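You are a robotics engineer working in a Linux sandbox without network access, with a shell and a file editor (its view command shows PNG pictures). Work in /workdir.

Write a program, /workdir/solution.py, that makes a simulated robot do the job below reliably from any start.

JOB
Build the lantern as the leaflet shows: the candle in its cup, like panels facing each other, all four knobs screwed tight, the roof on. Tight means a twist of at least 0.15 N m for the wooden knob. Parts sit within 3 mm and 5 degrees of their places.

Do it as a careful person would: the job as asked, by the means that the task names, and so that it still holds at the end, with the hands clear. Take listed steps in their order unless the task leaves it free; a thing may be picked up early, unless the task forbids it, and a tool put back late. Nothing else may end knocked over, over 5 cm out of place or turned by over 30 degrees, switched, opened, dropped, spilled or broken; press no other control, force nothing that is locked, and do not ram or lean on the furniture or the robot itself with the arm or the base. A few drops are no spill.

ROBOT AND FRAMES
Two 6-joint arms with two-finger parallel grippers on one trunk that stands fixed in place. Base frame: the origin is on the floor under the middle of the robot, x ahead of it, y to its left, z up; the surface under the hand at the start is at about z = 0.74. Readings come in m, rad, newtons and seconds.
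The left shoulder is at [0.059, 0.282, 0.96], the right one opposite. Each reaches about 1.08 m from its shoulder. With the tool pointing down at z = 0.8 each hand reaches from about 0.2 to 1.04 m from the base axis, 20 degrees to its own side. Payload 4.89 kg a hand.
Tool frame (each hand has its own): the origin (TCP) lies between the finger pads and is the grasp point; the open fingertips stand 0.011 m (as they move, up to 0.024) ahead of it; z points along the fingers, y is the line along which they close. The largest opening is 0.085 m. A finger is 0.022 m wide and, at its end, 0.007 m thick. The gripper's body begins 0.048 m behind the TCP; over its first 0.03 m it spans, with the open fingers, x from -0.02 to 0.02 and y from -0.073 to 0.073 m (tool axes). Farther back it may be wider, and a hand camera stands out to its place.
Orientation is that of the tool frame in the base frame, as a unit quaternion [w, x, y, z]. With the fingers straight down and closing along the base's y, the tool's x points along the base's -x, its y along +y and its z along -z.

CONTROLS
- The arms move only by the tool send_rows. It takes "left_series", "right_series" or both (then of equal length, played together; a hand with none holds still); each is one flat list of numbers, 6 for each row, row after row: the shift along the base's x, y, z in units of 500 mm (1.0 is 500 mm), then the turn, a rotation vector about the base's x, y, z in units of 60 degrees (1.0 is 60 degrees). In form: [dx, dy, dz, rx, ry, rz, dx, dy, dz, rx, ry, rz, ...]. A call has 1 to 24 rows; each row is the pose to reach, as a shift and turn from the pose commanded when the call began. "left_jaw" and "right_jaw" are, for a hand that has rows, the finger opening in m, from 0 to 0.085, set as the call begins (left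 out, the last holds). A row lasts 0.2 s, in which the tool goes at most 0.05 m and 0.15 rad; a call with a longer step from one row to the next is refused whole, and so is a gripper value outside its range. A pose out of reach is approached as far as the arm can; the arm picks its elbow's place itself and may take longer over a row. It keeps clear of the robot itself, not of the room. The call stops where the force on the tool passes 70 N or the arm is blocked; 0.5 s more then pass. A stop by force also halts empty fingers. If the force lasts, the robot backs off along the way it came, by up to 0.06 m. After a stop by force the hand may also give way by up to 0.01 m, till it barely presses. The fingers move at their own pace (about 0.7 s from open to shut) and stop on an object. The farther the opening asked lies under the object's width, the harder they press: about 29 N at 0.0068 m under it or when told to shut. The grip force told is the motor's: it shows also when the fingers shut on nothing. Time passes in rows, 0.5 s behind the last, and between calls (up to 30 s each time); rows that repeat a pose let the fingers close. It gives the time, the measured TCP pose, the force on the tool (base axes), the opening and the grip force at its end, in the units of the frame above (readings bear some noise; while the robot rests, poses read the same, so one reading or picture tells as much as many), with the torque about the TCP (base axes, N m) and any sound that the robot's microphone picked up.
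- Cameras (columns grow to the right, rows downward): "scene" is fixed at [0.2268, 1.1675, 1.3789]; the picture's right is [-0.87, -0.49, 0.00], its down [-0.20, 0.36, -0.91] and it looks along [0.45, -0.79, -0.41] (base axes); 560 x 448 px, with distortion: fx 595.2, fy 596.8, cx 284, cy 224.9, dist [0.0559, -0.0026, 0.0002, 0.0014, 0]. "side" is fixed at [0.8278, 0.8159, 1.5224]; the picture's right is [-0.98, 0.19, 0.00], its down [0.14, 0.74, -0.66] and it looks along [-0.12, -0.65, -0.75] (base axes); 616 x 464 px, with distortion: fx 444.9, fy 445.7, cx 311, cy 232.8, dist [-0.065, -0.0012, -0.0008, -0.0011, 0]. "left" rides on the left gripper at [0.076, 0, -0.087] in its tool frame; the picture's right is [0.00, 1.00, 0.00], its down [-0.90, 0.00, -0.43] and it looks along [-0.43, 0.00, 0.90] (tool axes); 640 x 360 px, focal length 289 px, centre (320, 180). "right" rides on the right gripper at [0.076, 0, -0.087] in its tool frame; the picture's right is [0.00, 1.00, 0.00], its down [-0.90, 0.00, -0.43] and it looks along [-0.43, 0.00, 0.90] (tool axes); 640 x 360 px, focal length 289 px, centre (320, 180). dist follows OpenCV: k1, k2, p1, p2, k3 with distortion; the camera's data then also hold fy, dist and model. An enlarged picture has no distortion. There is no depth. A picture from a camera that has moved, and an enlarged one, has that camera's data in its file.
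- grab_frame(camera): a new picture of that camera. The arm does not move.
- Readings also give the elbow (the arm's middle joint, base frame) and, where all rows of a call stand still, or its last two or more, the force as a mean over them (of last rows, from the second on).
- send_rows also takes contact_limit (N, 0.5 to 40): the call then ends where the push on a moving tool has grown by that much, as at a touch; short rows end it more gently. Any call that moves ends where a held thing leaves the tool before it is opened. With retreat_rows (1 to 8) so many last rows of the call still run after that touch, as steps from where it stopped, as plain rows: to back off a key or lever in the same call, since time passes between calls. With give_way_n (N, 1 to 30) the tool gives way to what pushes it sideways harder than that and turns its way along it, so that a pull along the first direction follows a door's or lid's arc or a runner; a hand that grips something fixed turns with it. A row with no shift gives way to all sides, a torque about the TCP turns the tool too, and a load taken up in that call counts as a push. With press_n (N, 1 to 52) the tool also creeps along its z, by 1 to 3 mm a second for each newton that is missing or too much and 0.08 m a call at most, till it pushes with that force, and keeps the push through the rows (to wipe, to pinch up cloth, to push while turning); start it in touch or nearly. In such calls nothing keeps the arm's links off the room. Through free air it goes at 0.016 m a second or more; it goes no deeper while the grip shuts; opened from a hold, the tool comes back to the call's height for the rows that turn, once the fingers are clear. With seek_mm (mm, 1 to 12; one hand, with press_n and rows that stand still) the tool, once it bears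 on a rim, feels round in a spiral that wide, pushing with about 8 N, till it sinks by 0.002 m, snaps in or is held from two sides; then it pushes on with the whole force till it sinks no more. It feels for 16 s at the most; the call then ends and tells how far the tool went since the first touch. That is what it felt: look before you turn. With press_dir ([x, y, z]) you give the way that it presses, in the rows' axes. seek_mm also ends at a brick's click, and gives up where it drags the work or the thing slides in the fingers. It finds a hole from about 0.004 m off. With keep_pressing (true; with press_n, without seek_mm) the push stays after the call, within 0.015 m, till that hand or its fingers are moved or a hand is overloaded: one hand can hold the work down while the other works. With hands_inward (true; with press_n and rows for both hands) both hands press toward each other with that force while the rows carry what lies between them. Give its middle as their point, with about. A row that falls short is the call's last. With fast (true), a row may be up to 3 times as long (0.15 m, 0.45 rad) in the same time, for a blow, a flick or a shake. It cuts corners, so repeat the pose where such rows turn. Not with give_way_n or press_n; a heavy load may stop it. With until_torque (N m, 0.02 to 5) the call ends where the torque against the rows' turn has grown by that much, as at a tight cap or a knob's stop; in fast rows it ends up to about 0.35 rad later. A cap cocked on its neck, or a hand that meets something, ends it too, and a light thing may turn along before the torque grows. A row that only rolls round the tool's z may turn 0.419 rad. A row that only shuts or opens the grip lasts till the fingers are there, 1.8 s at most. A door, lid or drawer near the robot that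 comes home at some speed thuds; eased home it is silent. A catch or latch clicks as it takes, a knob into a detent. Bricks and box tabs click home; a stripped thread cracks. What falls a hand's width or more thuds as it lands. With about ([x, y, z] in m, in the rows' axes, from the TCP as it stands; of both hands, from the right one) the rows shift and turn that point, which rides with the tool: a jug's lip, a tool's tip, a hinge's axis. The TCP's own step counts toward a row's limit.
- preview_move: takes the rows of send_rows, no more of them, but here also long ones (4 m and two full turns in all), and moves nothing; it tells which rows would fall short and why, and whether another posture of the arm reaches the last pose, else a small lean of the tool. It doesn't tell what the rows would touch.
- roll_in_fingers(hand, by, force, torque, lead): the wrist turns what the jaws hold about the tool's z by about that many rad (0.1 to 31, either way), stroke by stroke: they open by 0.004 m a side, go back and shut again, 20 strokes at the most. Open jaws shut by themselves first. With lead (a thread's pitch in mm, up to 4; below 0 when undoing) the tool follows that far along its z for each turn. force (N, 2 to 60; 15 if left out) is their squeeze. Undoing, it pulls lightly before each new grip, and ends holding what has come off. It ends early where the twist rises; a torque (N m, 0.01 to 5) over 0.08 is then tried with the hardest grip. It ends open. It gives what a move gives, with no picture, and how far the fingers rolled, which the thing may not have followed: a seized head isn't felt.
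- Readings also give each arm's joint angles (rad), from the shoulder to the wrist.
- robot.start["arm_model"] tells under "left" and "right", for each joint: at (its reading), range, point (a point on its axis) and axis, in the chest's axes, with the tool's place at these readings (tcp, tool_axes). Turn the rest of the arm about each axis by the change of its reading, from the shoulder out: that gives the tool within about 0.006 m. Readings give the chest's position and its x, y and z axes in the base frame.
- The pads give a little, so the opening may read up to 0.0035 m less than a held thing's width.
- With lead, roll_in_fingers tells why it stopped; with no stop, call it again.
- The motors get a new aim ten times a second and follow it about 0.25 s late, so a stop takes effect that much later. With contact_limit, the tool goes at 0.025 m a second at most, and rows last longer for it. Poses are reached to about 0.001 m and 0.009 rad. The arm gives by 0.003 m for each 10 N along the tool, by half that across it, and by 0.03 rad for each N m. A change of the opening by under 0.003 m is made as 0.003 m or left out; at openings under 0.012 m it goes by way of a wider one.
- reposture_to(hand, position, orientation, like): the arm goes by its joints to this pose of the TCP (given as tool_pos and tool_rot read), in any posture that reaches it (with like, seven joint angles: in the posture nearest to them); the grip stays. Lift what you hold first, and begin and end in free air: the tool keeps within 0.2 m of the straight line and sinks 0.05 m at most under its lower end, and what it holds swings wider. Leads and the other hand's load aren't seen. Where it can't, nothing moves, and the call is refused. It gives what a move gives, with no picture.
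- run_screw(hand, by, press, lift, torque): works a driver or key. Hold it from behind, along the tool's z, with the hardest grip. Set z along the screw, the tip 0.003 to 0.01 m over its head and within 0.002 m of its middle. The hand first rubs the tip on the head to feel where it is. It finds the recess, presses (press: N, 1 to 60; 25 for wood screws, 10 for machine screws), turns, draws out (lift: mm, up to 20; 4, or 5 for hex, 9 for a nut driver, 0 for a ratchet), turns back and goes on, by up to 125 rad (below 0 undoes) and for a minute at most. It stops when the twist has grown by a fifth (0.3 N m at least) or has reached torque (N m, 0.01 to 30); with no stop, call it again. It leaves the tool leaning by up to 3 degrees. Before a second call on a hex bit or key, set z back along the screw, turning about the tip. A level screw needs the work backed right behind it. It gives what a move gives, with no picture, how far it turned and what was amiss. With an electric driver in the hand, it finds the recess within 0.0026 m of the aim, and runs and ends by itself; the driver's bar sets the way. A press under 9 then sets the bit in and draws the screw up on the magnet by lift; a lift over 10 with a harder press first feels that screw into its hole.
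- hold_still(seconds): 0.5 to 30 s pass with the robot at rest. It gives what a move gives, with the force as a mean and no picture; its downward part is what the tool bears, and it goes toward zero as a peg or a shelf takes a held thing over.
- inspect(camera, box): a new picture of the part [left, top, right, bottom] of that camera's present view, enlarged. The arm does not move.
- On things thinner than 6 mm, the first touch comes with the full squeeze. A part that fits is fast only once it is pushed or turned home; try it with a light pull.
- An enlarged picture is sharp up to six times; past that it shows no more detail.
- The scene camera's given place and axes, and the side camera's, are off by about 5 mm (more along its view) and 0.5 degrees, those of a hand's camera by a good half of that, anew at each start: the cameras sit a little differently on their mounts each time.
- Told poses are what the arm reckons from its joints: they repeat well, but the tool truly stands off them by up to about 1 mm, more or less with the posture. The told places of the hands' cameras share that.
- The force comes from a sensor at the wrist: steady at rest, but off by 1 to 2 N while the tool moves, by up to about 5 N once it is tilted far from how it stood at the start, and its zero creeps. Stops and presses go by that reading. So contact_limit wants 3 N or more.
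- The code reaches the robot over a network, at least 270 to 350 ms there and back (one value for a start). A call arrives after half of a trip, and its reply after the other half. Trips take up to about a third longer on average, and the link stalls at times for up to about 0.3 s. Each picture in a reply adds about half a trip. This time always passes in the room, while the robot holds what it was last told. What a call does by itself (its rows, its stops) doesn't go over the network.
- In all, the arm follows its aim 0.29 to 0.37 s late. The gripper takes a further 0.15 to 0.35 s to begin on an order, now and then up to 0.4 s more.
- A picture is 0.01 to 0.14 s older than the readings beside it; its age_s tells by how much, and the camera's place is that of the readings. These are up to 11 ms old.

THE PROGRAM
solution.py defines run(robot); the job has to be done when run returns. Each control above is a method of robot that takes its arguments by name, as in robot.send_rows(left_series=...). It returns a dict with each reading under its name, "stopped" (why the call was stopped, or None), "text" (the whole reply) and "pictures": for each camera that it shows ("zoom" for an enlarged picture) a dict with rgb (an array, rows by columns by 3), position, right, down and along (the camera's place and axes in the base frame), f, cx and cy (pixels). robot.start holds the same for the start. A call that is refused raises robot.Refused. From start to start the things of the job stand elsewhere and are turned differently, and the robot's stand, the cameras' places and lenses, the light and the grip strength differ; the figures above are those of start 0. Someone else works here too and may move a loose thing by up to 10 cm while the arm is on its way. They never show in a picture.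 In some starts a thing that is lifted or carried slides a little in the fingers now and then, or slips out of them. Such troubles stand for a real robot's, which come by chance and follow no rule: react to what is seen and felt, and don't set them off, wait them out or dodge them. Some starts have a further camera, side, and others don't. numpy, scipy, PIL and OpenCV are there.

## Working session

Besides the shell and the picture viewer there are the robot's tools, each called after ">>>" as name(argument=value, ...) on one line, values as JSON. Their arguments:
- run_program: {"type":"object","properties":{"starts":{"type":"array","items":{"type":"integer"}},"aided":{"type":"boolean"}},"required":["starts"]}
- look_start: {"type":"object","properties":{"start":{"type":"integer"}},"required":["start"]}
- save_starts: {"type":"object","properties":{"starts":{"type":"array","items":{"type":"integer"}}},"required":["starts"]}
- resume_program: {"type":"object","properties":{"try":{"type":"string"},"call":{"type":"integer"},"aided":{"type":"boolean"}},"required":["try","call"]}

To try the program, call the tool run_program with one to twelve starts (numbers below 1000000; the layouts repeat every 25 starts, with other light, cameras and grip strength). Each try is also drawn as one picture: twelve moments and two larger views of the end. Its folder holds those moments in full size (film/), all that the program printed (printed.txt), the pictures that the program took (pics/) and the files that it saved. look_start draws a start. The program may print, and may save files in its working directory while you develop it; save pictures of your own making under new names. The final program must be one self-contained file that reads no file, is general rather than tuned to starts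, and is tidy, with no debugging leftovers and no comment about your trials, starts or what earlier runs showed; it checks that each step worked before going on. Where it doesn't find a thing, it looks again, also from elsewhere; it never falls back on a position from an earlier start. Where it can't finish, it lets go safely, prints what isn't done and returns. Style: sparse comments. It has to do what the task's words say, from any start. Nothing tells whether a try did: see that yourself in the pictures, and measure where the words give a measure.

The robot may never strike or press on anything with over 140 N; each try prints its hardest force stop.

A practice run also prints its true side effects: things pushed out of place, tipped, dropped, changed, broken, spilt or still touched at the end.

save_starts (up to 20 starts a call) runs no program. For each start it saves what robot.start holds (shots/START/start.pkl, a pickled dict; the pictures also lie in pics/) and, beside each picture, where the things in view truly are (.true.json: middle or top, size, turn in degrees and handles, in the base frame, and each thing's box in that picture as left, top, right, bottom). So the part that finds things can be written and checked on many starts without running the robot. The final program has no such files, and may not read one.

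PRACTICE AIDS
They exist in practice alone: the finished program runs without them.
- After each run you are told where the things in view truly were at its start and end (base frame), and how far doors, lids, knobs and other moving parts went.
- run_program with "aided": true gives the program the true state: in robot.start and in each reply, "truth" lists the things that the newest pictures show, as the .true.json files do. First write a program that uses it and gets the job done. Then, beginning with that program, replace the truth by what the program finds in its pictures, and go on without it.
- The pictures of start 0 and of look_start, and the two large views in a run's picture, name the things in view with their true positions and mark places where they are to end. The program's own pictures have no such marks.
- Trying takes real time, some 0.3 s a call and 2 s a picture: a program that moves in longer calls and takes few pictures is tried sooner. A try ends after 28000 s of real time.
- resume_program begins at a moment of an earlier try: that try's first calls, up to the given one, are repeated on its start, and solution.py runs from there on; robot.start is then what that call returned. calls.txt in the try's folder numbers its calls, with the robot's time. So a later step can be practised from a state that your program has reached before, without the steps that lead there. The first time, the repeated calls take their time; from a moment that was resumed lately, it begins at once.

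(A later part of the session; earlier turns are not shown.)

```bash
cd /workdir && ls && wc -l src/*.py && cat build.py && cat src/a_geometry.py src/b_parts.py
```

```text
build.py
dev
exp
lay.py
lg.py
log.txt
m1.png
m2.png
mont.py
pics
runs
shots
sm.py
solution.py
src
src_016
src_026
src_028
start0
   234 src/a_geometry.py
   212 src/b_parts.py
   292 src/c_vision.py
   169 src/d_search.py
   165 src/e_arm.py
   341 src/f_plan.py
   634 src/g_job.py
  2047 total
"""build.py [final | state.pkl]"""
import glob,sys,pickle,re,numpy as np
src=''.join(open(f).read() for f in sorted(glob.glob('/workdir/src/*.py')))
arg=sys.argv[1] if len(sys.argv)>1 else ''
if arg=='final':
    src=''.join(l for l in src.splitlines(True) if not l.rstrip().endswith('# dbg'))
else:
    def plain(o):
        if isinstance(o,np.ndarray): return o.tolist()
        if isinstance(o,(list,tuple)): return [plain(x) for x in o]
        if isinstance(o,dict): return {k:plain(v) for k,v in o.items()}
        return o
    src+=open('/workdir/dev/debug.py').read()+'RESUME = %r\n'%(plain(pickle.load(open(arg,'rb'))) if arg else None)
    for f in sys.argv[2:]: src+=open(f).read()
open('/workdir/solution.py','w').write(src)
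"""Builds the lantern kit: cup, candle, posts, panels, top frame, knobs and roof."""
import collections
import contextlib
import copy
import functools
import itertools
import re

import cv2
import numpy as np
from scipy import ndimage
from scipy.spatial import ConvexHull
from scipy.spatial.transform import Rotation

MM = 0.001
DEG = np.pi / 180
TABLE = 0.74
HANDS = ("left", "right")
UP = np.array([0.0, 0.0, 1.0])


# ---------------------------------------------------------------- poses

def pose(position=(0, 0, 0), turn=(0, 0, 0)):
    T = np.eye(4)
    T[:3, :3] = Rotation.from_rotvec(turn).as_matrix()
    T[:3, 3] = position
    return T


def shift(x=0.0, y=0.0, z=0.0):
    T = np.eye(4)
    T[:3, 3] = x, y, z
    return T


def turn_about(axis, angle):
    i, j = (axis + 1) % 3, (axis + 2) % 3
    T = np.eye(4)
    T[i, i] = T[j, j] = np.cos(angle)
    T[j, i] = np.sin(angle)
    T[i, j] = -T[j, i]
    return T


def rot_x(angle):
    return turn_about(0, angle)


def rot_y(angle):
    return turn_about(1, angle)


def rot_z(angle):
    return turn_about(2, angle)


def inv(T):
    out = np.eye(4)
    out[:3, :3] = T[:3, :3].T
    out[:3, 3] = -T[:3, :3].T @ T[:3, 3]
    return out


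def apply(T, points):
    return np.asarray(points) @ T[:3, :3].T + T[:3, 3]


def offset(A, B):
    """Shift and turn that take A to B, in the axes both are given in."""
    return np.r_[B[:3, 3] - A[:3, 3], Rotation.from_matrix(B[:3, :3] @ A[:3, :3].T).as_rotvec()]


def moved(T, twist):
    out = pose(turn=twist[3:]) @ T
    out[:3, 3] = T[:3, 3] + twist[:3]
    return out


def spun(T, point, turn):
    """The pose turned about a point of its own, by a rotation vector in the world's axes."""
    return moved(T @ shift(*point), np.r_[0, 0, 0, turn]) @ shift(*-point)


def raised(T, height):
    return shift(z=height) @ T


def heading(T):
    return np.arctan2(T[1, 0], T[0, 0])


def lean(T):
    return np.arccos(np.clip(T[2, 2], -1, 1))


def wrap(angle, period=2 * np.pi):
    return (angle + period / 2) % period - period / 2


def dot(a, b):
    return np.einsum("...i,...i", a, b)


def norm(v):
    return np.sqrt(dot(v, v))


# ---------------------------------------------------------------- shapes

def ring(radius, z, sides=32, at=(0, 0)):
    a = (np.arange(sides) + 0.5) * 2 * np.pi / sides
    return np.c_[at[0] + radius * np.cos(a), at[1] + radius * np.sin(a), np.full(sides, z)]


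def square(side, z, at=(0, 0)):
    return ring(side / np.sqrt(2), z, 4, at)


def box(xs, ys, zs):
    return np.array(list(itertools.product(xs, ys, zs)), float)


def loop(points):
    return list(zip(points, np.roll(points, -1, axis=0)))


def facets(*rings):
    """The edges of a faceted body through these rings."""
    return sum((loop(r) for r in rings), []) + [e for a, b in zip(rings, rings[1:]) for e in zip(a, b)]


def quarters(points):
    return [apply(rot_z(k * np.pi / 2), points) for k in range(4)]


def bounding_planes(vertices):
    planes = ConvexHull(vertices).equations
    return planes[np.unique(planes.round(6), axis=0, return_index=True)[1]]


class Shape:
    """A rigid part, given in mm: convex solids, crisp edges, and upright cones whose outline shows."""

    def __init__(self, solids, edges=(), cones=(), spacing=3.0, period=90):
        self.solids = [np.asarray(vertices, float) * MM for vertices in solids]
        self.cones = np.array(cones, float).reshape(-1, 6) * MM
        self.spacing = spacing * MM
        self.period = period * DEG
        planes = [bounding_planes(vertices) for vertices in self.solids]
        self.vertices, self.planes = np.vstack(self.solids), np.vstack(planes)
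        self.first_vertices, self.first_planes = (np.cumsum([0] + [len(p) for p in parts[:-1]])
                                                  for parts in (self.solids, planes))
        self.middle = (self.vertices.min(0) + self.vertices.max(0)) / 2
        self.radius = norm(self.vertices - self.middle).max()
        self.height = self.vertices[:, 2].max()
        self.points, self.tangents = self.sample(np.reshape(edges, (-1, 2, 3)) * MM)

    def sample(self, edges):
        """Evenly spaced points on these edges, and their tangents."""
        spans = edges[:, 1] - edges[:, 0]
        counts = (norm(spans) / self.spacing + 0.37).astype(int).clip(1)
        edge = np.repeat(np.arange(len(edges)), counts)
        shares = (np.arange(len(edge)) - (np.cumsum(counts) - counts)[edge] + 0.5) / counts[edge]
        return edges[edge, 0] + shares[:, None] * spans[edge], (spans / norm(spans)[:, None])[edge]

    def hides(self, eye, points, margin):
        """Which points the shape, grown by the margin, hides from the eye."""
        normals = self.planes[:, :3]
        rates = (normals @ (points - eye).T).astype(np.float32) + np.float32(1e-12)
        crossings = (margin - normals @ eye - self.planes[:, 3]).astype(np.float32)[:, None] / rates
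        entries, exits = crossings * (rates < 0), np.where(rates > 0, crossings, 1)
        hidden = np.zeros(len(points), bool)
        for a, b in itertools.pairwise([*self.first_planes, None]):
            hidden |= entries[a:b].max(0, initial=0) < exits[a:b].min(0, initial=1)
        return hidden

    def distance(self, points):
        return np.maximum.reduceat(points @ self.planes[:, :3].T + self.planes[:, 3], self.first_planes, -1).min(-1)

    def separations(self, other, T):
        """How far each solid of the other shape, at pose T, stays beyond a face of each of these."""
        heights = self.planes[:, :3] @ apply(T, other.vertices).T + self.planes[:, 3:]
        return np.maximum.reduceat(np.minimum.reduceat(heights, other.first_vertices, 1), self.first_planes, 0)

    def outline(self, eye):
        """Points and tangents of the edges that are seen from eye (in the shape's frame)."""
        points, tangents = self.points, self.tangents
        if len(self.cones):
            x, y, r0, z0, r1, z1 = self.cones.T
            cosines = (r0 + (r1 - r0) * (eye[2] - z0) / (z1 - z0)) / np.hypot(eye[0] - x, eye[1] - y).clip(1e-9)
            a = np.arctan2(eye[1] - y, eye[0] - x) + np.outer([-1, 1], np.arccos(cosines.clip(-1, 1)))
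            ends = np.array([[x + r * np.cos(a), y + r * np.sin(a), z + 0 * a] for r, z in ((r0, z0), (r1, z1))])
            flanks = self.sample(ends.transpose(2, 3, 0, 1)[:, np.abs(cosines) < 1].reshape(-1, 2, 3))
            points, tangents = np.vstack([points, flanks[0]]), np.vstack([tangents, flanks[1]])
        rays = points - eye
        seen = ~self.hides(eye, points, -0.1 * MM) & (dot(rays, tangents) ** 2 < 0.9775 * dot(rays, rays))
        return points[seen], tangents[seen]


def joined(bodies, period=90):
    """One shape of several upright ones, each given with its pose."""
    whole = Shape([apply(T, solid) / MM for shape, T in bodies for solid in shape.solids], period=period)
    whole.points = np.vstack([apply(T, shape.points) for shape, T in bodies])
    whole.tangents = np.vstack([shape.tangents @ T[:3, :3].T for shape, T in bodies])
    whole.cones = np.vstack([shape.cones + [T[0, 3], T[1, 3], 0, T[2, 3], 0, T[2, 3]] for shape, T in bodies])
    return whole


def gap(a, A, b, B):
    """A lower bound on the distance between two shapes."""
    T = inv(A) @ B
    rough = norm(apply(T, b.middle) - a.middle) - a.radius - b.radius
    return rough if rough > 0.03 else np.maximum(a.separations(b, T), b.separations(a, inv(T)).T).min()


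def lowest(shape, T):
    return (shape.vertices @ T[2, :3]).min() + T[2, 3]


def highest(shape, T):
    return (shape.vertices @ T[2, :3]).max() + T[2, 3]


def line(A, B, step=0.035, turn=0.11):
    """Poses on the straight way from A (left out) to B."""
    twist = offset(A, B)
    count = int(max(norm(twist[:3]) / step, norm(twist[3:]) / turn)) + 1
    return [moved(A, twist * (k + 1) / count) for k in range(count)]


def subdivided(poses, step, turn=0.11):
    """The way through these poses (the first left out) in short steps."""
    return [T for A, B in itertools.pairwise(poses) for T in line(A, B, step, turn)]


# ---------------------------------------------------------------- the gripper and the kit

MOUNT = shift(0.0763, 0, -0.0872) @ rot_y(-25.48 * DEG) @ rot_z(np.pi / 2)


def fingertip(opening):
    """How far the fingertips stand ahead of the tool's origin."""
    return np.sqrt(0.0572 ** 2 - (opening / 2 - 0.005) ** 2) - 0.0327


def finger_solids(opening_mm):
    y, tip = opening_mm / 2, fingertip(opening_mm * MM) / MM
    knuckle = 62 + 8 * (opening_mm / 85) ** 0.5
    finger = [box((-11, 11), (y, y + 7), (tip - 37.5, tip)),
              box((-8, 8), (y + 7, y + 13.5), (tip - 40, tip - 6)),
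              np.vstack([box((-14, 14), (y + 3, y + 14), (tip - 39,)), box((-18, 18), (y + 2, y + 34), (tip - 48,)),
                         box((-20, 20), (6, knuckle), (-62 - y / 2, -78 - y / 3))])]
    return finger + [v * [1, -1, 1] for v in finger]


@functools.cache
def fingers(opening_mm):
    return Shape(finger_solids(opening_mm))


@functools.cache
def gripper(opening_mm):
    """Fingers, palm, wrist and camera in the tool frame."""
    palm = np.vstack([box((-20, 20), (-20, 20), (-48,)), box((-20, 20), (-42, 42), (-75, -100))])
    wrist = np.vstack([ring(39, -99, 12), ring(41, -300, 12)])
    camera = np.vstack([box((64, 99), (-13, 13), (-82, -115)), box((36,), (-6, 6), (-115, -128))])
    return Shape(finger_solids(opening_mm) + [palm, wrist, camera, box((-56, -30), (-15, 15), (-82, -121))])


def make_pads():
    """The edges of the wide open finger pads that the hand's own camera sees."""
    a = np.linspace(0, np.pi / 2, 4)
    corner = np.c_[6.4 + 4.55 * np.cos(a), 0 * a, 5.45 + 4.55 * np.sin(a)]
    rim = np.vstack([(10.95, 0, -27.5), corner, corner[::-1] * [-1, 1, 1], (-10.95, 0, -14)])
    edges = []
    for side in (1, -1):
        face, inner, outer = (rim + [0, side * y, 0] for y in (42.92, 44.64, 49.72))
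        edges += loop(face)[4:9] + [inner[:2], outer[:2], (inner[0], outer[0]), (inner[2], outer[2])]
    return Shape([box((-20, 20), (-20, 20), (-200, -160))], edges, spacing=1.2)


PADS = make_pads()

RODS = square(108.2, 0)[:, :2]
BOARD, ROD_TOP, RACK_DEPTH = 26.0, 150.0, 18.0
CANDLE_HEIGHT, POST_LENGTH, PANEL_HEIGHT, FRAME_HEIGHT = 59.2, 110.0, 105.0, 12.0


def make_base():
    solids = [box((-80, 80), (-80, 80), (0, 2)), box((-78.2, 78.2), (-78.2, 78.2), (2, BOARD))]
    edges = facets(square(156.4, 2), square(156.4, BOARD)) + loop(square(159.4, 0)) + loop(ring(26.8, BOARD))
    cones = []
    for at in RODS:
        solids.append(np.vstack([ring(2.6, BOARD, 12, at), ring(2.6, ROD_TOP, 12, at)]))
        edges += loop(square(25.2, BOARD, at)) + loop(ring(2.3, ROD_TOP, 12, at)) + loop(ring(2.95, 143, 12, at))
        cones += [(*at, 2.6, BOARD, 2.6, 143), (*at, 2.95, 143, 2.95, 149)]
    return Shape(solids, edges, cones, spacing=4)


def make_stub():
    """The end of a rod where it stands out of the top frame."""
    tip = ring(2, 6, 24)
    return Shape([np.vstack([ring(3.07, 0, 24), ring(3.07, 5, 24), tip])], loop(tip),
                 [(0, 0, 3.07, 0, 3.07, 5), (0, 0, 3.07, 5, 2, 6)], spacing=0.4, period=0)


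def make_cup():
    edges = loop(ring(26, 0)) + loop(ring(26, 18)) + loop(ring(23.2, 18))
    return Shape([np.vstack([ring(26, 0), ring(26, 18)])], edges, [(0, 0, 26, 0, 26, 18)], period=0)


def make_candle():
    foot, top = ring(21, 0), ring(20, CANDLE_HEIGHT)
    solids = [np.vstack([foot, ring(21, 58), top]), np.vstack([ring(3, 59, 8), ring(1, 76, 8)])]
    return Shape(solids, loop(foot) + loop(top), [(0, 0, 21, 0, 21, 58), (0, 0, 3.5, 66, 0.8, 76)], period=0)


def make_post():
    section = np.vstack(quarters([(12, -3.6, 0), (7, -3.6, 0), (7, 3.6, 0), (12, 3.6, 0), (12, 12, 0)]))
    solids = [box((-7, 7), (-7, 7), (0, POST_LENGTH))] + quarters(box((3.6, 12), (3.6, 12), (0, POST_LENGTH)))
    bores = loop(ring(3.67, 0, 16)) + loop(ring(3.67, POST_LENGTH, 16))
    return Shape(solids, facets(section, section + [0, 0, POST_LENGTH]) + bores, spacing=2.5)


def make_panel():
    half = np.array([(44.2, 0, 0), (46.5, 0, 2.3), (46.5, 0, PANEL_HEIGHT - 2.3), (44.2, 0, PANEL_HEIGHT)])
    layers = [np.vstack([half, half[::-1] * [-1, 1, 1]]) + [0, y, 0] for y in np.linspace(-3, 3, 9)]
    across = [edge for a, b in zip(layers[1:-2], layers[2:-1]) for edge in zip(a, b)]
    return Shape([np.vstack(layers[::8])], loop(layers[0]) + loop(layers[8]) + across, spacing=7, period=180)


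def make_open_panel(windows):
    """A panel with its windows, through which a finger fits; only those of the near face show, and not edge on."""
    plain = make_panel()
    edges = [(a, b) for window in windows for side in (1, -1) for y in (3, -3)
             for a, b in loop(np.array([(side * x, y, z) for x, z in window])) if a[0] or b[0]]
    seen = Shape([plain.vertices / MM], edges, spacing=5)
    outer = np.abs(plain.tangents[:, 1]) < 0.5
    seen.points, seen.tangents = np.vstack([seen.points, plain.points[outer]]), np.vstack([seen.tangents, plain.tangents[outer]])
    shape = Shape([box(xs, (-3, 3), (0, PANEL_HEIGHT)) for xs in ((-46.5, -31), (31, 46.5))]
                  + [box((-31, 31), (-3, 3), zs) for zs in ((0, 12.5), (92.5, PANEL_HEIGHT))], period=180)
    shape.points = seen.points[::2]
    shape.outline = lambda eye: (seen if abs(eye[1]) > 0.2 * norm(eye - plain.middle) else plain).outline(eye)
    return shape


def make_frame():
    edges = facets(square(150, 0), square(150, FRAME_HEIGHT)) + facets(square(66, 0), square(66, FRAME_HEIGHT))
    edges += sum((loop(ring(3.65, FRAME_HEIGHT, 12, at)) for at in RODS), [])
    return Shape(quarters(box((33, 75), (-75, 75), (0, FRAME_HEIGHT))), edges, spacing=4)


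def make_knob():
    rings = [ring(r, z, 8) for r, z in ((9, 0), (13.5, 6), (13.5, 19), (7, 26))]
    return Shape([np.vstack(rings)], facets(*rings) + loop(ring(3.3, 0, 24)), spacing=2, period=45)


def make_roof():
    rings = [square(76, 7), square(76, 11), square(22, 37)]
    finial = np.vstack([ring(11, 45), ring(11, 59), ring(7, 62)])
    return Shape([np.vstack(rings), finial, box((-32, 32), (-32, 32), (0, 7))], facets(*rings) + loop(ring(11, 45)),
                 [(0, 0, 11, 45, 11, 57), (0, 0, 6, 37, 6, 45)])


def make_rack():
    rings = [box((-84.5,), (-56, 56), (z,)).tolist() + box((84.5,), (56, -56), (z,)).tolist() for z in (0, 24)]
    rings = np.array(rings)
    return Shape([np.vstack(rings), box((-107, 107), (-12, 12), (0, 6))], facets(*rings), spacing=4, period=180)


def make_leaflet():
    sheet = np.array([(-74, -210, 0), (-74, 210, 0), (74, 210, 257), (74, -210, 257)])
    return Shape([np.vstack([sheet, sheet[2:] * [1, 1, 0]])], loop(sheet), spacing=8, period=360)


class Kind:
    """A sort of thing. Its colour is given against the table's; its sites are poses whose y the jaws close along.

    The hand's camera has to stay sight (mm) away from its axis to tell how it is held. Tipped are the ways in which it
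    may lie, the first with its top toward the robot. A kind with a role is another form of that kind."""

    def __init__(self, name, shape, colour, count=1, width=0.0, sites=(), bites=(), sight=0.0, tipped=(), role=None):
        self.name, self.shape, self.colour, self.count, self.width = name, shape, colour, count, width * MM
        self.role = role or self
        self.turns = np.array([rot_z(a) for a in np.arange(0, 6.28, shape.period or 15 * DEG)])
        self.upright = [(np.eye(4), shape.period)] * (role is None)
        self.tipped = [(self.resting(T), shape.period if T[2, 2] < -0.9 else 2 * np.pi) for T in tipped]
        grasps, costs = [], []
        for turn, (rank, site), flip, tilt, (shallow, bite) in itertools.product(
                self.turns, enumerate(sites), (0, np.pi), np.arange(48) * 7.5 * DEG, enumerate(bites)):
            grasp = turn @ site @ rot_y(tilt) @ rot_z(flip) @ shift(z=bite * MM - fingertip(self.width))
            if norm((grasp @ MOUNT)[:2, 3]) >= sight * MM:
                grasps.append(grasp)
                costs.append(0.1 * rank + 0.3 * shallow)
        single = np.unique(np.round(grasps, 4) + 0.0, axis=0, return_index=True)[1]
        self.grasps, self.costs = np.array(grasps)[single], np.array(costs)[single]

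    def resting(self, T):
        x, y, _ = apply(T, self.shape.middle)
        return shift(-x, -y, -lowest(self.shape, T)) @ T


def site(x=0.0, y=0.0, z=0.0):
    return shift(x * MM, y * MM, z * MM)


ON_SIDE = rot_y(-np.pi / 2)
LEAFLET = Kind("leaflet", make_leaflet(), (0.0, -0.13, -0.02))
RACK = Kind("rack", make_rack(), None)
BASE = Kind("base", make_base(), (-0.79, 0.17, -0.04), 1, 5.3,
            [site(*RODS[0], 128) @ rot_z(turn * DEG) for turn in (45, 75, 15, 135, 105, -15)], [18])
CUP = Kind("cup", make_cup(), (-0.35, -0.2, -0.03), 1, 52, [site(z=10)], [4.5, 2, -0.5])
CANDLE = Kind("candle", make_candle(), (0.04, 0.03, 0.01), 1, 42, [site(z=42)], [13, 6], tipped=[ON_SIDE])
POST = Kind("post", make_post(), (-0.19, -0.07, -0.02), 4, 24, [site(z=94)], [14, 7, 3], tipped=[ON_SIDE])
PANELS = [Kind(name, make_panel(), colour, 2, 6, [site(x, 0, 96) for x in (0, 18, -18)], [12, 6], 70)
          for name, colour in (("arched panel", (-1.1, -0.1, -0.03)), ("crossed panel", (-0.68, -0.03, 0.12)))]
ARCHED, CROSSED = PANELS
ARCHES = [[(2.7, 12.5), (31, 12.5), (31, 45.8), (2.7, 45.8)], [(2.7, 51.3), (30.5, 51.3), (25.5, 68), (15, 82.5), (2.7, 91.5)]]
CROSS = [[(31, 18.3), (31, 86.7), (4.2, 52.5)], [(27, 92.5), (0, 57.8), (0, 92.5)], [(27, 12.5), (0, 47.2), (0, 12.5)]]
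# A flat panel is taken across its border; the high site keeps a leaning finger's lower corner in the middle of a window.
FLAT = {kind: Kind(kind.name, make_open_panel(windows), colour, 2, 15.5, [site(38.75, 20, z) @ rot_z(np.pi / 2)],
                   [21, 18.3, 15.5], tipped=[ON_SIDE @ rot_z(-np.pi / 2)], role=kind)
        for kind, windows, colour, z in ((ARCHED, ARCHES, (-0.8, -0.15, -0.03), 29),
                                         (CROSSED, CROSS, (-0.3, -0.09, 0.13), 52.5))}
ASKEW = {kind: Kind(kind.name, FLAT[kind].shape, np.add(kind.colour, FLAT[kind].colour) / 2, 2, 6,
                    [site(x, 0, z) for x, z in ((0, 96), (38, 52.5), (38, 96), (38, 9), (0, 9))],
                    [12, 6], tipped=[ON_SIDE], role=kind) for kind in PANELS}
FRAME = Kind("top frame", make_frame(), (-0.65, 0.2, -0.04), 1, 42, [site(x, 54, 6) for x in (0, 10, -10)],
             [4.4, 3, 1.5, 0, -1.5])
KNOB = Kind("knob", make_knob(), (-0.06, 0.2, 0.03), 4, 25,
            [site(z=12) @ rot_x(turn * DEG) for turn in (0, 90, 22, -22, 68, -68, 45, -45)] + [site(z=12) @ rot_z(22 * DEG)],
            [8.5, 5, 2], tipped=[ON_SIDE, rot_y(np.pi)])
ROOF = Kind("roof", make_roof(), (-0.2, -0.17, -0.03), 1, 22,
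            [site(z=54) @ rot_z(turn * DEG) for turn in (0, 15, -15, 30, -30, 45)], [11, 7, 4])
REVERSIBLE = POST, CROSSED, FRAME
STUB = make_stub()
SLOTS = [site(x, 0, 6) @ rot_z(np.pi / 2) for x in (-63, -21, 21, 63)]
FULL_RACK = Kind("rack", joined([(RACK.shape, np.eye(4))] + [(ARCHED.shape, slot) for slot in SLOTS], 180), None)


def form_at(kind, T):
    """The form by which a thing at this pose is seen and held."""
    if kind not in PANELS or lean(T) < 12 * DEG:
        return kind
    return (FLAT if abs(T[2, 1]) > 0.75 else ASKEW)[kind]
```

```bash
cd /workdir && cat src/c_vision.py
```

```text
# ---------------------------------------------------------------- pictures and model fitting

MOUNT_SPREAD = np.array([3 * MM] * 3 + [0.3 * DEG] * 3)
RESTING = np.array([0.02, 0.02, 0.001, 0.002, 0.002, 0.3])
PERCHED = np.array([0.02, 0.02, 0.004, 0.06, 0.06, 0.3])


def tint(rgb):
    return np.log(rgb + 12)


class View:
    """A hand camera's picture, with the tool's pose and the camera's true place on the tool."""

    def __init__(self, picture, mount, opening):
        told = np.eye(4)
        told[:3, :3] = Rotation.from_matrix(np.c_[picture["right"], picture["down"], picture["along"]]).as_matrix()
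        told[:3, 3] = picture["position"]
        self.tool = told @ inv(MOUNT)
        self.mount = mount
        self.fingers = fingers(round(max(opening, 0) / MM))
        self.f = picture["f"]
        self.centre = np.array([picture["cx"], picture["cy"]]) - 0.5
        self.size = np.array(picture["rgb"].shape[1::-1])
        image = cv2.GaussianBlur(picture["rgb"].astype(np.float32), (0, 0), 0.8)
        self.image = (256 * image).astype(np.uint16)
        self.edges, self.noise = self.find_edges(image)

    @property
    def camera(self):
        return self.tool @ self.mount

    def in_tool(self):
        """The same picture, with the tool's frame for the world."""
        view = copy.copy(self)
        view.tool = np.eye(4)
        return view

    def project(self, points):
        q = apply(inv(self.camera), points)
        return q[..., :2] / np.maximum(q[..., 2:], 1e-4) * self.f + self.centre

    def scale(self, point):
        """Pixels to the metre at this point."""
        return self.f / max(apply(inv(self.camera), point)[2], 0.02)

    def shows(self, pixels, border=3):
        return (pixels > border).all(-1) & (pixels < self.size - 1 - border).all(-1)

    def read(self, pixels):
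        grid = pixels.reshape(len(pixels), -1, 2).astype(np.float32)
        out = np.vstack([cv2.remap(self.image, grid[k:k + 30000], None, cv2.INTER_LINEAR, borderMode=cv2.BORDER_REPLICATE)
                         for k in range(0, len(grid), 30000)])
        return out.reshape(*pixels.shape[:-1], 3) / np.float32(256)

    def find_edges(self, image):
        """Thin edges as unit vectors of twice their normal's angle, and the noise in the gradient."""
        gx, gy = (cv2.Sobel(image, cv2.CV_32F, *d, scale=1 / 8) for d in ((1, 0), (0, 1)))
        double = np.dstack([dot(gx, gx) - dot(gy, gy), 2 * dot(gx, gy)])
        power = norm(double) + 1e-6
        noise = max(1.0, 3 * float(np.sqrt(np.quantile(power[::4, ::4], 0.3))))
        angle = np.arctan2(double[..., 1], double[..., 0]) / 2
        x, y = np.meshgrid(*(np.arange(n, dtype=np.float32) for n in self.size))
        ridge = np.ones(power.shape, bool)
        for s in (-1, 1):
            ridge &= power >= cv2.remap(power, x + s * np.cos(angle), y + s * np.sin(angle), cv2.INTER_LINEAR)
        return (double * (127 * ridge / (power + 4 * noise ** 2))[..., None]).round().astype(np.int8), noise

    def free_of(self, solids):
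        """The pixels that show none of these convex solids."""
        free = np.ones(self.image.shape[:2], np.uint8)
        for solid in solids:
            cv2.fillConvexPoly(free, cv2.convexHull(self.project(solid).clip(-2e4, 2e4).astype(np.int32)), 0)
        return cv2.erode(free, np.ones((2 * int(self.f / 100) + 1,) * 2, np.uint8))

    def free_of_gripper(self):
        return self.free_of([apply(self.tool, solid) for solid in self.fingers.solids])

    def bare(self):
        """The pixels that show empty table top, and the table's colour."""
        colours = tint(cv2.GaussianBlur(self.image / np.float32(256), (0, 0), 0.8))
        slope = np.sqrt(sum(cv2.Sobel(colours, cv2.CV_32F, *d, scale=1 / 8) ** 2 for d in ((1, 0), (0, 1))).mean(2))
        smooth = (slope < max(0.012, 4 * np.quantile(slope[::4, ::4], 0.1))) * self.free_of_gripper
        count, labels, stats, _ = cv2.connectedComponentsWithStats(cv2.erode(smooth, np.ones((3, 3))), connectivity=4)
        pixels = self.project(grid(0.5, 0.01) * [0.4, 1, 1] + [0.85, 0, TABLE])
        x, y = pixels[self.shows(pixels)].astype(int).T
        votes = np.bincount(labels[y, x], minlength=count) * (np.arange(count) > 0)
        table = np.median(colours[labels == votes.argmax()][::7], axis=0)
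        bare = np.zeros(count, np.uint8)
        for label in np.flatnonzero((stats[:, 4] > 1500) & (votes > 0)):
            bare[label] = np.std(np.median(colours[labels == label][::7], axis=0) - table) < 0.02
        return bare[labels], table

    def lookup(self, mask, points):
        pixels = self.project(points)
        x, y = np.moveaxis(np.round(pixels).clip(0, self.size - 1).astype(int), -1, 0)
        return self.shows(pixels) & (mask[y, x] > 0)

    def normals(self, points, tangents):
        along = self.project(points + 1e-4 * tangents) - self.project(points)
        return along[:, ::-1] * [1, -1] / np.maximum(norm(along), 1e-9)[:, None]

    def nearest_edges(self, pixels, normals, reach):
        """Distance along each normal to the best edge, and how clear that edge is (0 to 1)."""
        steps = np.arange(-2 * np.ceil(reach) - 3, 2 * np.ceil(reach) + 4) / 2
        tangents = normals[:, ::-1] * [1, -1]
        grid = (pixels[:, None, None] + steps[:, None, None] * normals[:, None, None]
                + np.arange(-2, 3)[:, None] * tangents[:, None, None])
        profile = self.read(grid).mean(2)
        slope = norm(profile[:, 2:] - profile[:, :-2])
        before, here, after = slope[:, :-2], slope[:, 1:-1], slope[:, 2:]
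        steps = steps[2:-2]
        merit = (here >= after) * (here > before) * here / (here + 6 * self.noise) * np.exp(-(steps / reach) ** 2)
        best = np.arange(len(pixels)), merit.argmax(1)
        before, here, after = before[best], here[best], after[best]
        distance = steps[best[1]] + 0.25 * ((before - after) / np.minimum(before - 2 * here + after, -1e-6)).clip(-1, 1)
        return distance, (merit[best] > 0) * here ** 2 / (here ** 2 + (1.5 * self.noise) ** 2)


@functools.lru_cache(20)
def edge_field(view, blur, masked):
    """A view's edges spread over some pixels, in bytes about 128; the third channel tells where the picture counts."""
    free = view.free_of_gripper.copy() if masked else np.ones_like(view.free_of_gripper)
    free[[0, -1]] = free[:, [0, -1]] = 0
    spread = cv2.GaussianBlur((view.edges * free[..., None]).astype(np.float32), (0, 0), blur) * float(2.5 * blur / 127)
    return (np.dstack([spread * (free / np.maximum(norm(spread), 1))[..., None], free]) * 127 + 128.5).astype(np.uint8)


def in_line(eye, middle, radius, others):
    """Those of the others that may come between the eye and a ball."""
    if not others:
        return []
    sight, toward = middle - eye, np.array([apply(T, shape.middle) for shape, T in others]) - eye
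    shares = (toward @ sight / (sight @ sight)).clip(0, 1)
    misses = 0.8 * norm(toward - np.outer(shares, sight)) - radius * shares
    return [body for body, miss in zip(others, misses) if miss < body[0].radius]


def visible_outline(view, shape, T, others):
    eye = view.camera[:3, 3]
    points, tangents = shape.outline(apply(inv(T), eye))
    world = apply(T, points)
    seen = view.shows(view.project(world))
    for other, P in in_line(eye, apply(T, shape.middle), shape.radius, others + [(view.fingers, view.tool)] * (shape is not PADS)):
        back = inv(P)
        seen[seen] = ~other.hides(apply(back, eye), apply(back, world[seen]), 0.7 * MM)
    return points[seen], tangents[seen]


def edge_support(view, points, tangents, shifts, blur, masked):
    """Summed edge response, and the number of points that count, for each shift of an outline."""
    field = edge_field(view, 2 ** (round(2 * np.log2(max(blur, 0.8))) / 2), masked)
    nx, ny = view.normals(points + shifts.mean(0), tangents).T.astype(np.float32)
    back = inv(view.camera)
    a, b = apply(back, points).astype(np.float32), (shifts @ back[:3, :3].T).astype(np.float32)
    zoom = np.float32(view.f) / np.maximum(a[:, 2] + b[:, 2:], np.float32(0.01))
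    u, v = ((a[:, k] + b[:, k:k + 1]) * zoom + np.float32(view.centre[k]) for k in (0, 1))
    found = cv2.remap(field, u, v, cv2.INTER_LINEAR, borderValue=(128, 128, 128)) - np.float32(128)
    return (found[..., 0] @ (nx * nx - ny * ny) + found[..., 1] @ (2 * nx * ny)) / 127, found[..., 2].sum(1) / 127


def best_guess(views, shape, guesses, shifts, step, others, masked=True, most=300):
    """Of all the guessed poses, each under all the shifts, the one that most edges agree with, and its merit."""
    best, top = guesses[0], -np.inf
    for T in guesses:
        support, count = np.zeros(len(shifts)), np.zeros(len(shifts))
        for view in views:
            points, tangents = visible_outline(view, shape, T, others)
            if len(points) > 4:
                thin = slice(None, None, 1 + len(points) // most)
                s, n = edge_support(view, apply(T, points[thin]), tangents[thin] @ T[:3, :3].T, shifts,
                                    0.6 * step * view.scale(apply(T, shape.middle)), masked)
                support += s
                count += n
        merit = support / np.maximum(count, max(0.7 * count.max(), 0.2 * min(len(shape.points), most) * len(views)))
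        if merit.max() > top:
            best, top = shift(*shifts[merit.argmax()]) @ T, merit.max()
    return best, top


def grid(reach, step, a=(1, 0, 0), b=(0, 1, 0)):
    ticks = np.arange(-round(reach / step), round(reach / step) + 1) * step
    return (ticks[:, None, None] * np.asarray(a) + ticks[:, None] * np.asarray(b)).reshape(-1, 3)


class Matches:
    """Edge points of a shape, each with the line in the picture that it was found on."""

    def __init__(self, view, shape, T, others, reach):
        self.view = view
        self.points, tangents = visible_outline(view, shape, T, others)
        if not len(self.points):
            return
        world = apply(T, self.points)
        pixels = view.project(world)
        self.normals = view.normals(world, tangents @ T[:3, :3].T)
        reach = max(2.0, reach * view.scale(world.mean(0)))
        distance, self.clear = view.nearest_edges(pixels, self.normals, reach)
        self.lines = (pixels * self.normals).sum(1) + distance
        self.width = reach / 2

    def equations(self, T):
        """Residuals (pixels), their weights, and their change with the point's place."""
        camera = self.view.camera
        world = apply(T, self.points)
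        q = apply(inv(camera), world)
        residual = self.lines - (self.view.project(world) * self.normals).sum(1)
        slope = np.c_[self.normals, -(self.normals * q[:, :2]).sum(1) / q[:, 2]] * self.view.f / q[:, 2:]
        return residual, self.clear / (1 + (residual / self.width) ** 2) ** 2, slope @ camera[:3, :3].T, world


class Fit:
    """A shape's pose, fitted to the edges in some views; quality is the share of its edges found."""

    def __init__(self, views, shape, T, spread=RESTING, others=(), reach=1.5 * MM, prior=None):
        prior = T if prior is None else prior
        stiffness = np.diag(spread ** -2.0)
        stiffness[3:, 3:] += (not shape.period) * 1e6 * np.outer(T[:3, 2], T[:3, 2])
        self.pose, self.quality, self.count = T, 0.0, 0
        for share in (1, 0.7, 0.45, 0.3, 0.2):
            self.matches = [m for m in (Matches(v, shape, self.pose, list(others), share * reach) for v in views)
                            if len(m.points)]
            if not self.matches:
                return
            for _ in range(3):
                A, b = stiffness.copy(), stiffness @ offset(self.pose, prior)
                for match in self.matches:
                    residual, weight, slope, world = match.equations(self.pose)
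                    J = np.c_[slope, np.cross(world - self.pose[:3, 3], slope)]
                    A += J.T @ (J * weight[:, None]) / 2
                    b += J.T @ (weight * residual) / 2
                self.pose = moved(self.pose, np.linalg.solve(A, b))
        for match in self.matches:
            match.trust = match.equations(self.pose)[1]
        weights = np.concatenate([m.trust for m in self.matches])
        self.quality, self.count = weights.mean(), len(weights)


def locate(views, shape, T, reach, swing, others=(), spread=RESTING):
    """Fits a shape that lies within reach (m) and swing (rad) of pose T, at that height."""
    others = list(others)
    step = max(reach / 14, 0.6 * MM, 0.8 / max(v.scale(T[:3, 3]) for v in views))
    while True:
        width = max(norm(shape.vertices[:, :2]).max(), shape.radius * np.sin(lean(T)))
        turns = round(swing * width / step / 1.5)
        guesses = [spun(T, shape.middle, k * swing / max(turns, 1) * UP) for k in range(-turns, turns + 1)]
        T = best_guess(views, shape, guesses, grid(reach, step), step, others)[0]
        if step <= 1.5 * MM:
            return Fit(views, shape, T, spread, others, 1.5 * step + 0.5 * MM)
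        reach, swing, step = 2 * step, min(swing, 3 * step / width), max(step / 3, 1.2 * MM)


def calibrate(mount, groups):
    """Corrects a camera's mount (in place) from groups of fits; each group saw one thing at rest."""
    poses = [fits[0].pose for fits, _, _ in groups]
    size = 6 + 6 * len(groups)
    for width in (30, 10, 4, 2, 1.5, 1.5):
        A, b = np.zeros((size, size)), np.zeros(size)
        A[:6, :6] = np.diag(MOUNT_SPREAD ** -2.0)
        b[:6] = A[:6, :6] @ offset(mount, MOUNT)
        for k, (fits, prior, spread) in enumerate(groups):
            own = np.arange(6 + 6 * k, 12 + 6 * k)
            A[own, own] = spread ** -2.0
            b[own] = spread ** -2.0 * offset(poses[k], prior)
            both = np.r_[0:6, own]
            for fit in fits:
                for match in fit.matches:
                    residual, _, slope, world = match.equations(poses[k])
                    weight = match.trust / (1 + (residual / width) ** 2) * 30 / max(match.trust.sum(), 30)
                    tool, eye = match.view.tool[:3, :3], match.view.camera[:3, 3]
                    J = np.c_[-slope @ tool, -np.cross(world - eye, slope) @ tool,
                              slope, np.cross(world - poses[k][:3, 3], slope)]
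                    A[np.ix_(both, both)] += J.T @ (J * weight[:, None])
                    b[both] += J.T @ (weight * residual)
        change = np.linalg.solve(A, b)
        mount[:] = moved(mount, change[:6])
        poses = [moved(T, change[6 + 6 * k:12 + 6 * k]) for k, T in enumerate(poses)]
    return poses


def fit_pads(views):
    """Finds the open pads in the hand's own pictures, as a group for calibrate."""
    views = [v.in_tool() for v in views]
    spread = np.array([3 * MM] * 3 + [0.3 * DEG] * 3)
    guesses = [best_guess(views, PADS, [shift(z=z)], grid(13 * MM, 0.6 * MM), 0.6 * MM, [], masked=False)[0]
               for z in np.arange(-12, 13, 1.5) * MM]
    best = max((Fit(views, PADS, T, spread, reach=0.8 * MM) for T in guesses), key=lambda fit: fit.quality)
    return [Fit(views, PADS, best.pose, spread, reach=0.6 * MM)], np.eye(4), np.array([0.1 * MM] * 3 + [0.002] * 3)
```

```bash
cd /workdir && cat src/d_search.py
```

```text
# ---------------------------------------------------------------- finding things

CELL = 3 * MM
CELLS = np.dstack(np.meshgrid(np.arange(0.45, 1.35, CELL), np.arange(-0.9, 0.9, CELL), [TABLE], indexing="ij"))
TINT_AXES = np.array([[1, 1, 1], [3, 0, -3], [-1.5, 3, -1.5]]) / 3
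TINT_SPREAD = np.array([0.35, 0.07, 0.04])
CUBE = box(*[(0, -1, 1)] * 3)


def likeness(view, kind, rgb):
    if kind.colour is None:
        return 1.0
    return np.exp(-0.5 * norm(((tint(rgb) - view.bare[1]) @ TINT_AXES.T - kind.colour) / TINT_SPREAD) ** 2)


def colour_match(views, kind, T, others):
    """How well the colour inside a shape's outline suits its kind (0 to 1)."""
    shape, shares = kind.role.shape, []
    for view in views:
        points = visible_outline(view, shape, T, others)[0]
        if len(points) > 10:
            pixels = view.project(apply(T, shape.middle + 0.8 * (points - shape.middle)))
            shares.append(likeness(view, kind, np.median(view.read(pixels), axis=0)))
    return np.median(shares) if shares else 0.0


def score(views, kind, fit, others):
    """How surely a fit shows a thing of this kind, from its edges and its colour."""
    shown = min(1, fit.count / (0.6 * len(kind.shape.points)))
    return fit.quality * shown * np.sqrt(colour_match(views, kind, fit.pose, others))


def footprint(shape, T):
    """The bounding lines of a shape's shadow on the table."""
    return ConvexHull(apply(T, shape.vertices)[:, :2]).equations


def outside(lines, points):
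    return (points[..., :2] @ lines[:, :2].T + lines[:, 2]).max(-1)


def clear_views(views, point, others, most=5):
    """The nearest views in which nothing hides this point."""
    def clear(view):
        eye = view.camera[:3, 3]
        return view.lookup(view.free_of_gripper, point) and not any(
            shape.hides(apply(inv(T), eye), apply(inv(T), [point]), 0)[0] for shape, T in in_line(eye, point, 0, others))

    return list(itertools.islice(filter(clear, sorted(views, key=lambda view: -view.scale(point))), most))


def flame_first(views, T, others):
    """The pose of a lying candle, turned end for end if the yellow flame shows at its other end."""
    end_for_end = site(z=CANDLE_HEIGHT) @ rot_y(np.pi)

    def yellowness(P):
        flame = apply(P, np.outer(CANDLE_HEIGHT + np.array([4, 6, 8]), UP * MM))
        seen = clear_views(views, flame[1], others + [(CANDLE.shape, P @ end_for_end)])
        return np.median([((tint(v.read(v.project(flame))) - v.bare[1]) @ TINT_AXES[1]).max() for v in seen] or 0.2)

    return max(T, T @ end_for_end, key=yellowness)


def narrowed(view, kind, reach, others):
    """The view with only the edges that border on the kind's colour, and the pixels far from that colour.

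    Others of the kind don't count."""
    twins = [apply(T, shape.vertices) for shape, T in others if shape is kind.role.shape]
    suits = np.sqrt(likeness(view, kind, view.image / 256)) * view.free_of(twins)
    view = copy.copy(view)
    view.edges = view.edges * cv2.dilate(suits, np.ones((5, 5)))[..., None]
    return view, (ndimage.distance_transform_edt(cv2.erode(suits, np.ones((3, 3))) < 0.5) > reach) * view.free_of_gripper


def attitudes(kind, step):
    """All the ways a kind may lie, a step (m) apart at its rim, in sets that differ only in their heading."""
    shape = kind.shape
    quarter = int(np.ceil(np.pi / 2 * shape.radius / step))
    spins = 2 * int(np.ceil(shape.period * norm(shape.vertices[:, :2]).max() / step / 2)) or 1
    for pitch in np.arange(1 + quarter * (1 if kind.role in REVERSIBLE else 2)) * np.pi / 2 / quarter:
        turns = np.linspace(0, 2 * np.pi, 1 + int(4 * quarter * np.sin(pitch)), endpoint=False)
        for spin in np.arange(spins) * shape.period / spins:
            rest = kind.resting(rot_y(pitch) @ rot_z(spin))
            yield [rot_z(turn) @ rest for turn in turns]


class Survey:
    """Views of the whole table, where in them it is bare, and for each kind what may be one, with its score."""

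    def __init__(self, views):
        self.views = views
        self.candidates = collections.defaultdict(list)
        bare = sum(v.lookup(v.bare[0], CELLS).astype(int) for v in views)
        rows, columns = (np.flatnonzero((bare >= 2).sum(axis) > 0.15 / CELL) for axis in (1, 0))
        self.corners = CELLS[rows[0], columns[0], :2] - 4 * MM, CELLS[rows[-1], columns[-1], :2] + 4 * MM
        self.room = ndimage.distance_transform_edt(bare == 0) * CELL
        self.room[((CELLS[..., :2] < self.corners[0]) | (CELLS[..., :2] > self.corners[1])).any(-1)] = 0

    def spots(self, kind, rest, stride, others):
        """The cells where a thing may lie: not bare, not taken by another, and of its colour."""
        inner = -footprint(kind.shape, rest)[:, 2].max()
        spots = CELLS[::stride, ::stride][self.room[::stride, ::stride] > 0.8 * inner]
        for other in others:
            spots = spots[outside(footprint(*other), spots) > 0.5 * inner]
        if len(spots) and stride == 1:
            middles = spots + apply(rest, kind.shape.middle)
            suits = [likeness(v, kind, v.read(v.project(middles))) * v.lookup(v.free_of_gripper, middles)
                     for v in self.views]
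            spots = spots[np.sort(suits, axis=0)[-2] > 0.3]
        return spots

    def search(self, kind, rests, others, tries):
        """The best fits of a kind in any of these resting poses; each has a score from edges and colour."""
        shape, guesses = kind.shape, []
        for rest, period in rests:
            width = norm(apply(rest, shape.vertices)[:, :2]).max()
            stride = 1 + (width > 0.08) + (width > 0.2)
            spots = self.spots(kind, rest, stride, others)
            tiles = np.floor(spots[:, :2] / (0.04 * stride)) @ [1000, 1]
            turns = np.linspace(0, period, 1 + int(period * width / (1.6 * stride * CELL)), endpoint=False)
            for tile in np.unique(tiles):
                middle = spots[tiles == tile].mean(0)
                near = clear_views(self.views, middle + apply(rest, shape.middle), others)
                if len(near) > 1:
                    poses = [shift(*middle) @ rot_z(turn) @ rest for turn in turns]
                    T, merit = best_guess(near, shape, poses, spots[tiles == tile] - middle, stride * CELL, others)
                    guesses.append((merit * np.sqrt(colour_match(near, kind, T, others)), T, near,
                                    1.5 * stride * CELL / width * (period > 0)))
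        fits = []
        for _, T, near, swing in sorted(guesses, key=lambda guess: -guess[0]):
            if len(fits) < tries and not any(fit.score > 0.4 and gap(shape, T, shape, fit.pose) < -3 * MM for fit in fits):
                if kind is LEAFLET:
                    near, along = self.views, np.outer(np.arange(-0.2, 0.2, 0.004), T[:3, 1])
                    T = best_guess(near, shape, [locate(near, shape, T, 6 * MM, swing).pose], along, 0.006, [])[0]
                fits.append(locate(near, shape, T, 4 * MM, swing, others))
                fits[-1].score = score(near, kind, fits[-1], others)
        return fits

    def search_near(self, kind, place, others, tries=16):
        """The best fits of a kind round a place, where it may lean on other things or lie on top of them."""
        shape, guesses, fits = kind.shape, [], []
        step = np.clip(shape.radius / 12, 3.5 * MM, 6 * MM)
        tops = {round(apply(T, solid)[:, 2].max(), 2) for body, T in others for solid in body.solids
                if outside(footprint(body, T), place) < 0.09 and body is not LEAFLET.shape}
        middle = np.r_[place[:2], TABLE]
        views = clear_views(self.views, middle + 0.06 * UP, [], 6)
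        coloured, masks = zip(*(narrowed(view, kind, 0.4 * shape.radius * view.scale(middle + 0.06 * UP), others)
                                for view in views))
        shifts = np.vstack([grid(0.12, step) + (level - TABLE) * UP for level in tops | {TABLE}])
        shifts = shifts[np.min([body.distance(apply(inv(T), middle + shifts + 0.012 * UP)) for body, T in others], axis=0) > -0.01]
        for rests in attitudes(kind, 2.4 * step):
            middles = middle + shifts + apply(rests[0], shape.middle)
            doubts = sum(view.lookup(mask, middles) for view, mask in zip(views, masks))
            likely = shifts[doubts <= max(1, doubts.min())]
            COUNT.append(len(likely))  # dbg
            T, merit = best_guess(coloured, shape, [shift(*middle) @ rest for rest in rests], likely, step, [], most=70)
            if all(gap(shape, T, *body) > -8 * MM for body in others):
                guesses.append((merit * np.sqrt(colour_match(views, kind, T, others)), T))
        for _, T in sorted(guesses, key=lambda guess: -guess[0])[:tries]:
            views = clear_views(self.views, apply(T, shape.middle), [], 9) or self.views
            for share in (0.7, 0.4, 0.25):
                poses = [spun(T, shape.middle, share * 1.5 * step / shape.radius * turn) for turn in CUBE]
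                T = best_guess(views, shape, poses, share * step * box(*[range(-2, 3)] * 3), share * step, others)[0]
            fit = Fit(views, shape, T, PERCHED, others, 2.5 * MM)
            fit.score = score(views, kind, fit, others)
            fits += [fit] * bool(lowest(shape, fit.pose) > TABLE - 5 * MM)
        return fits
```

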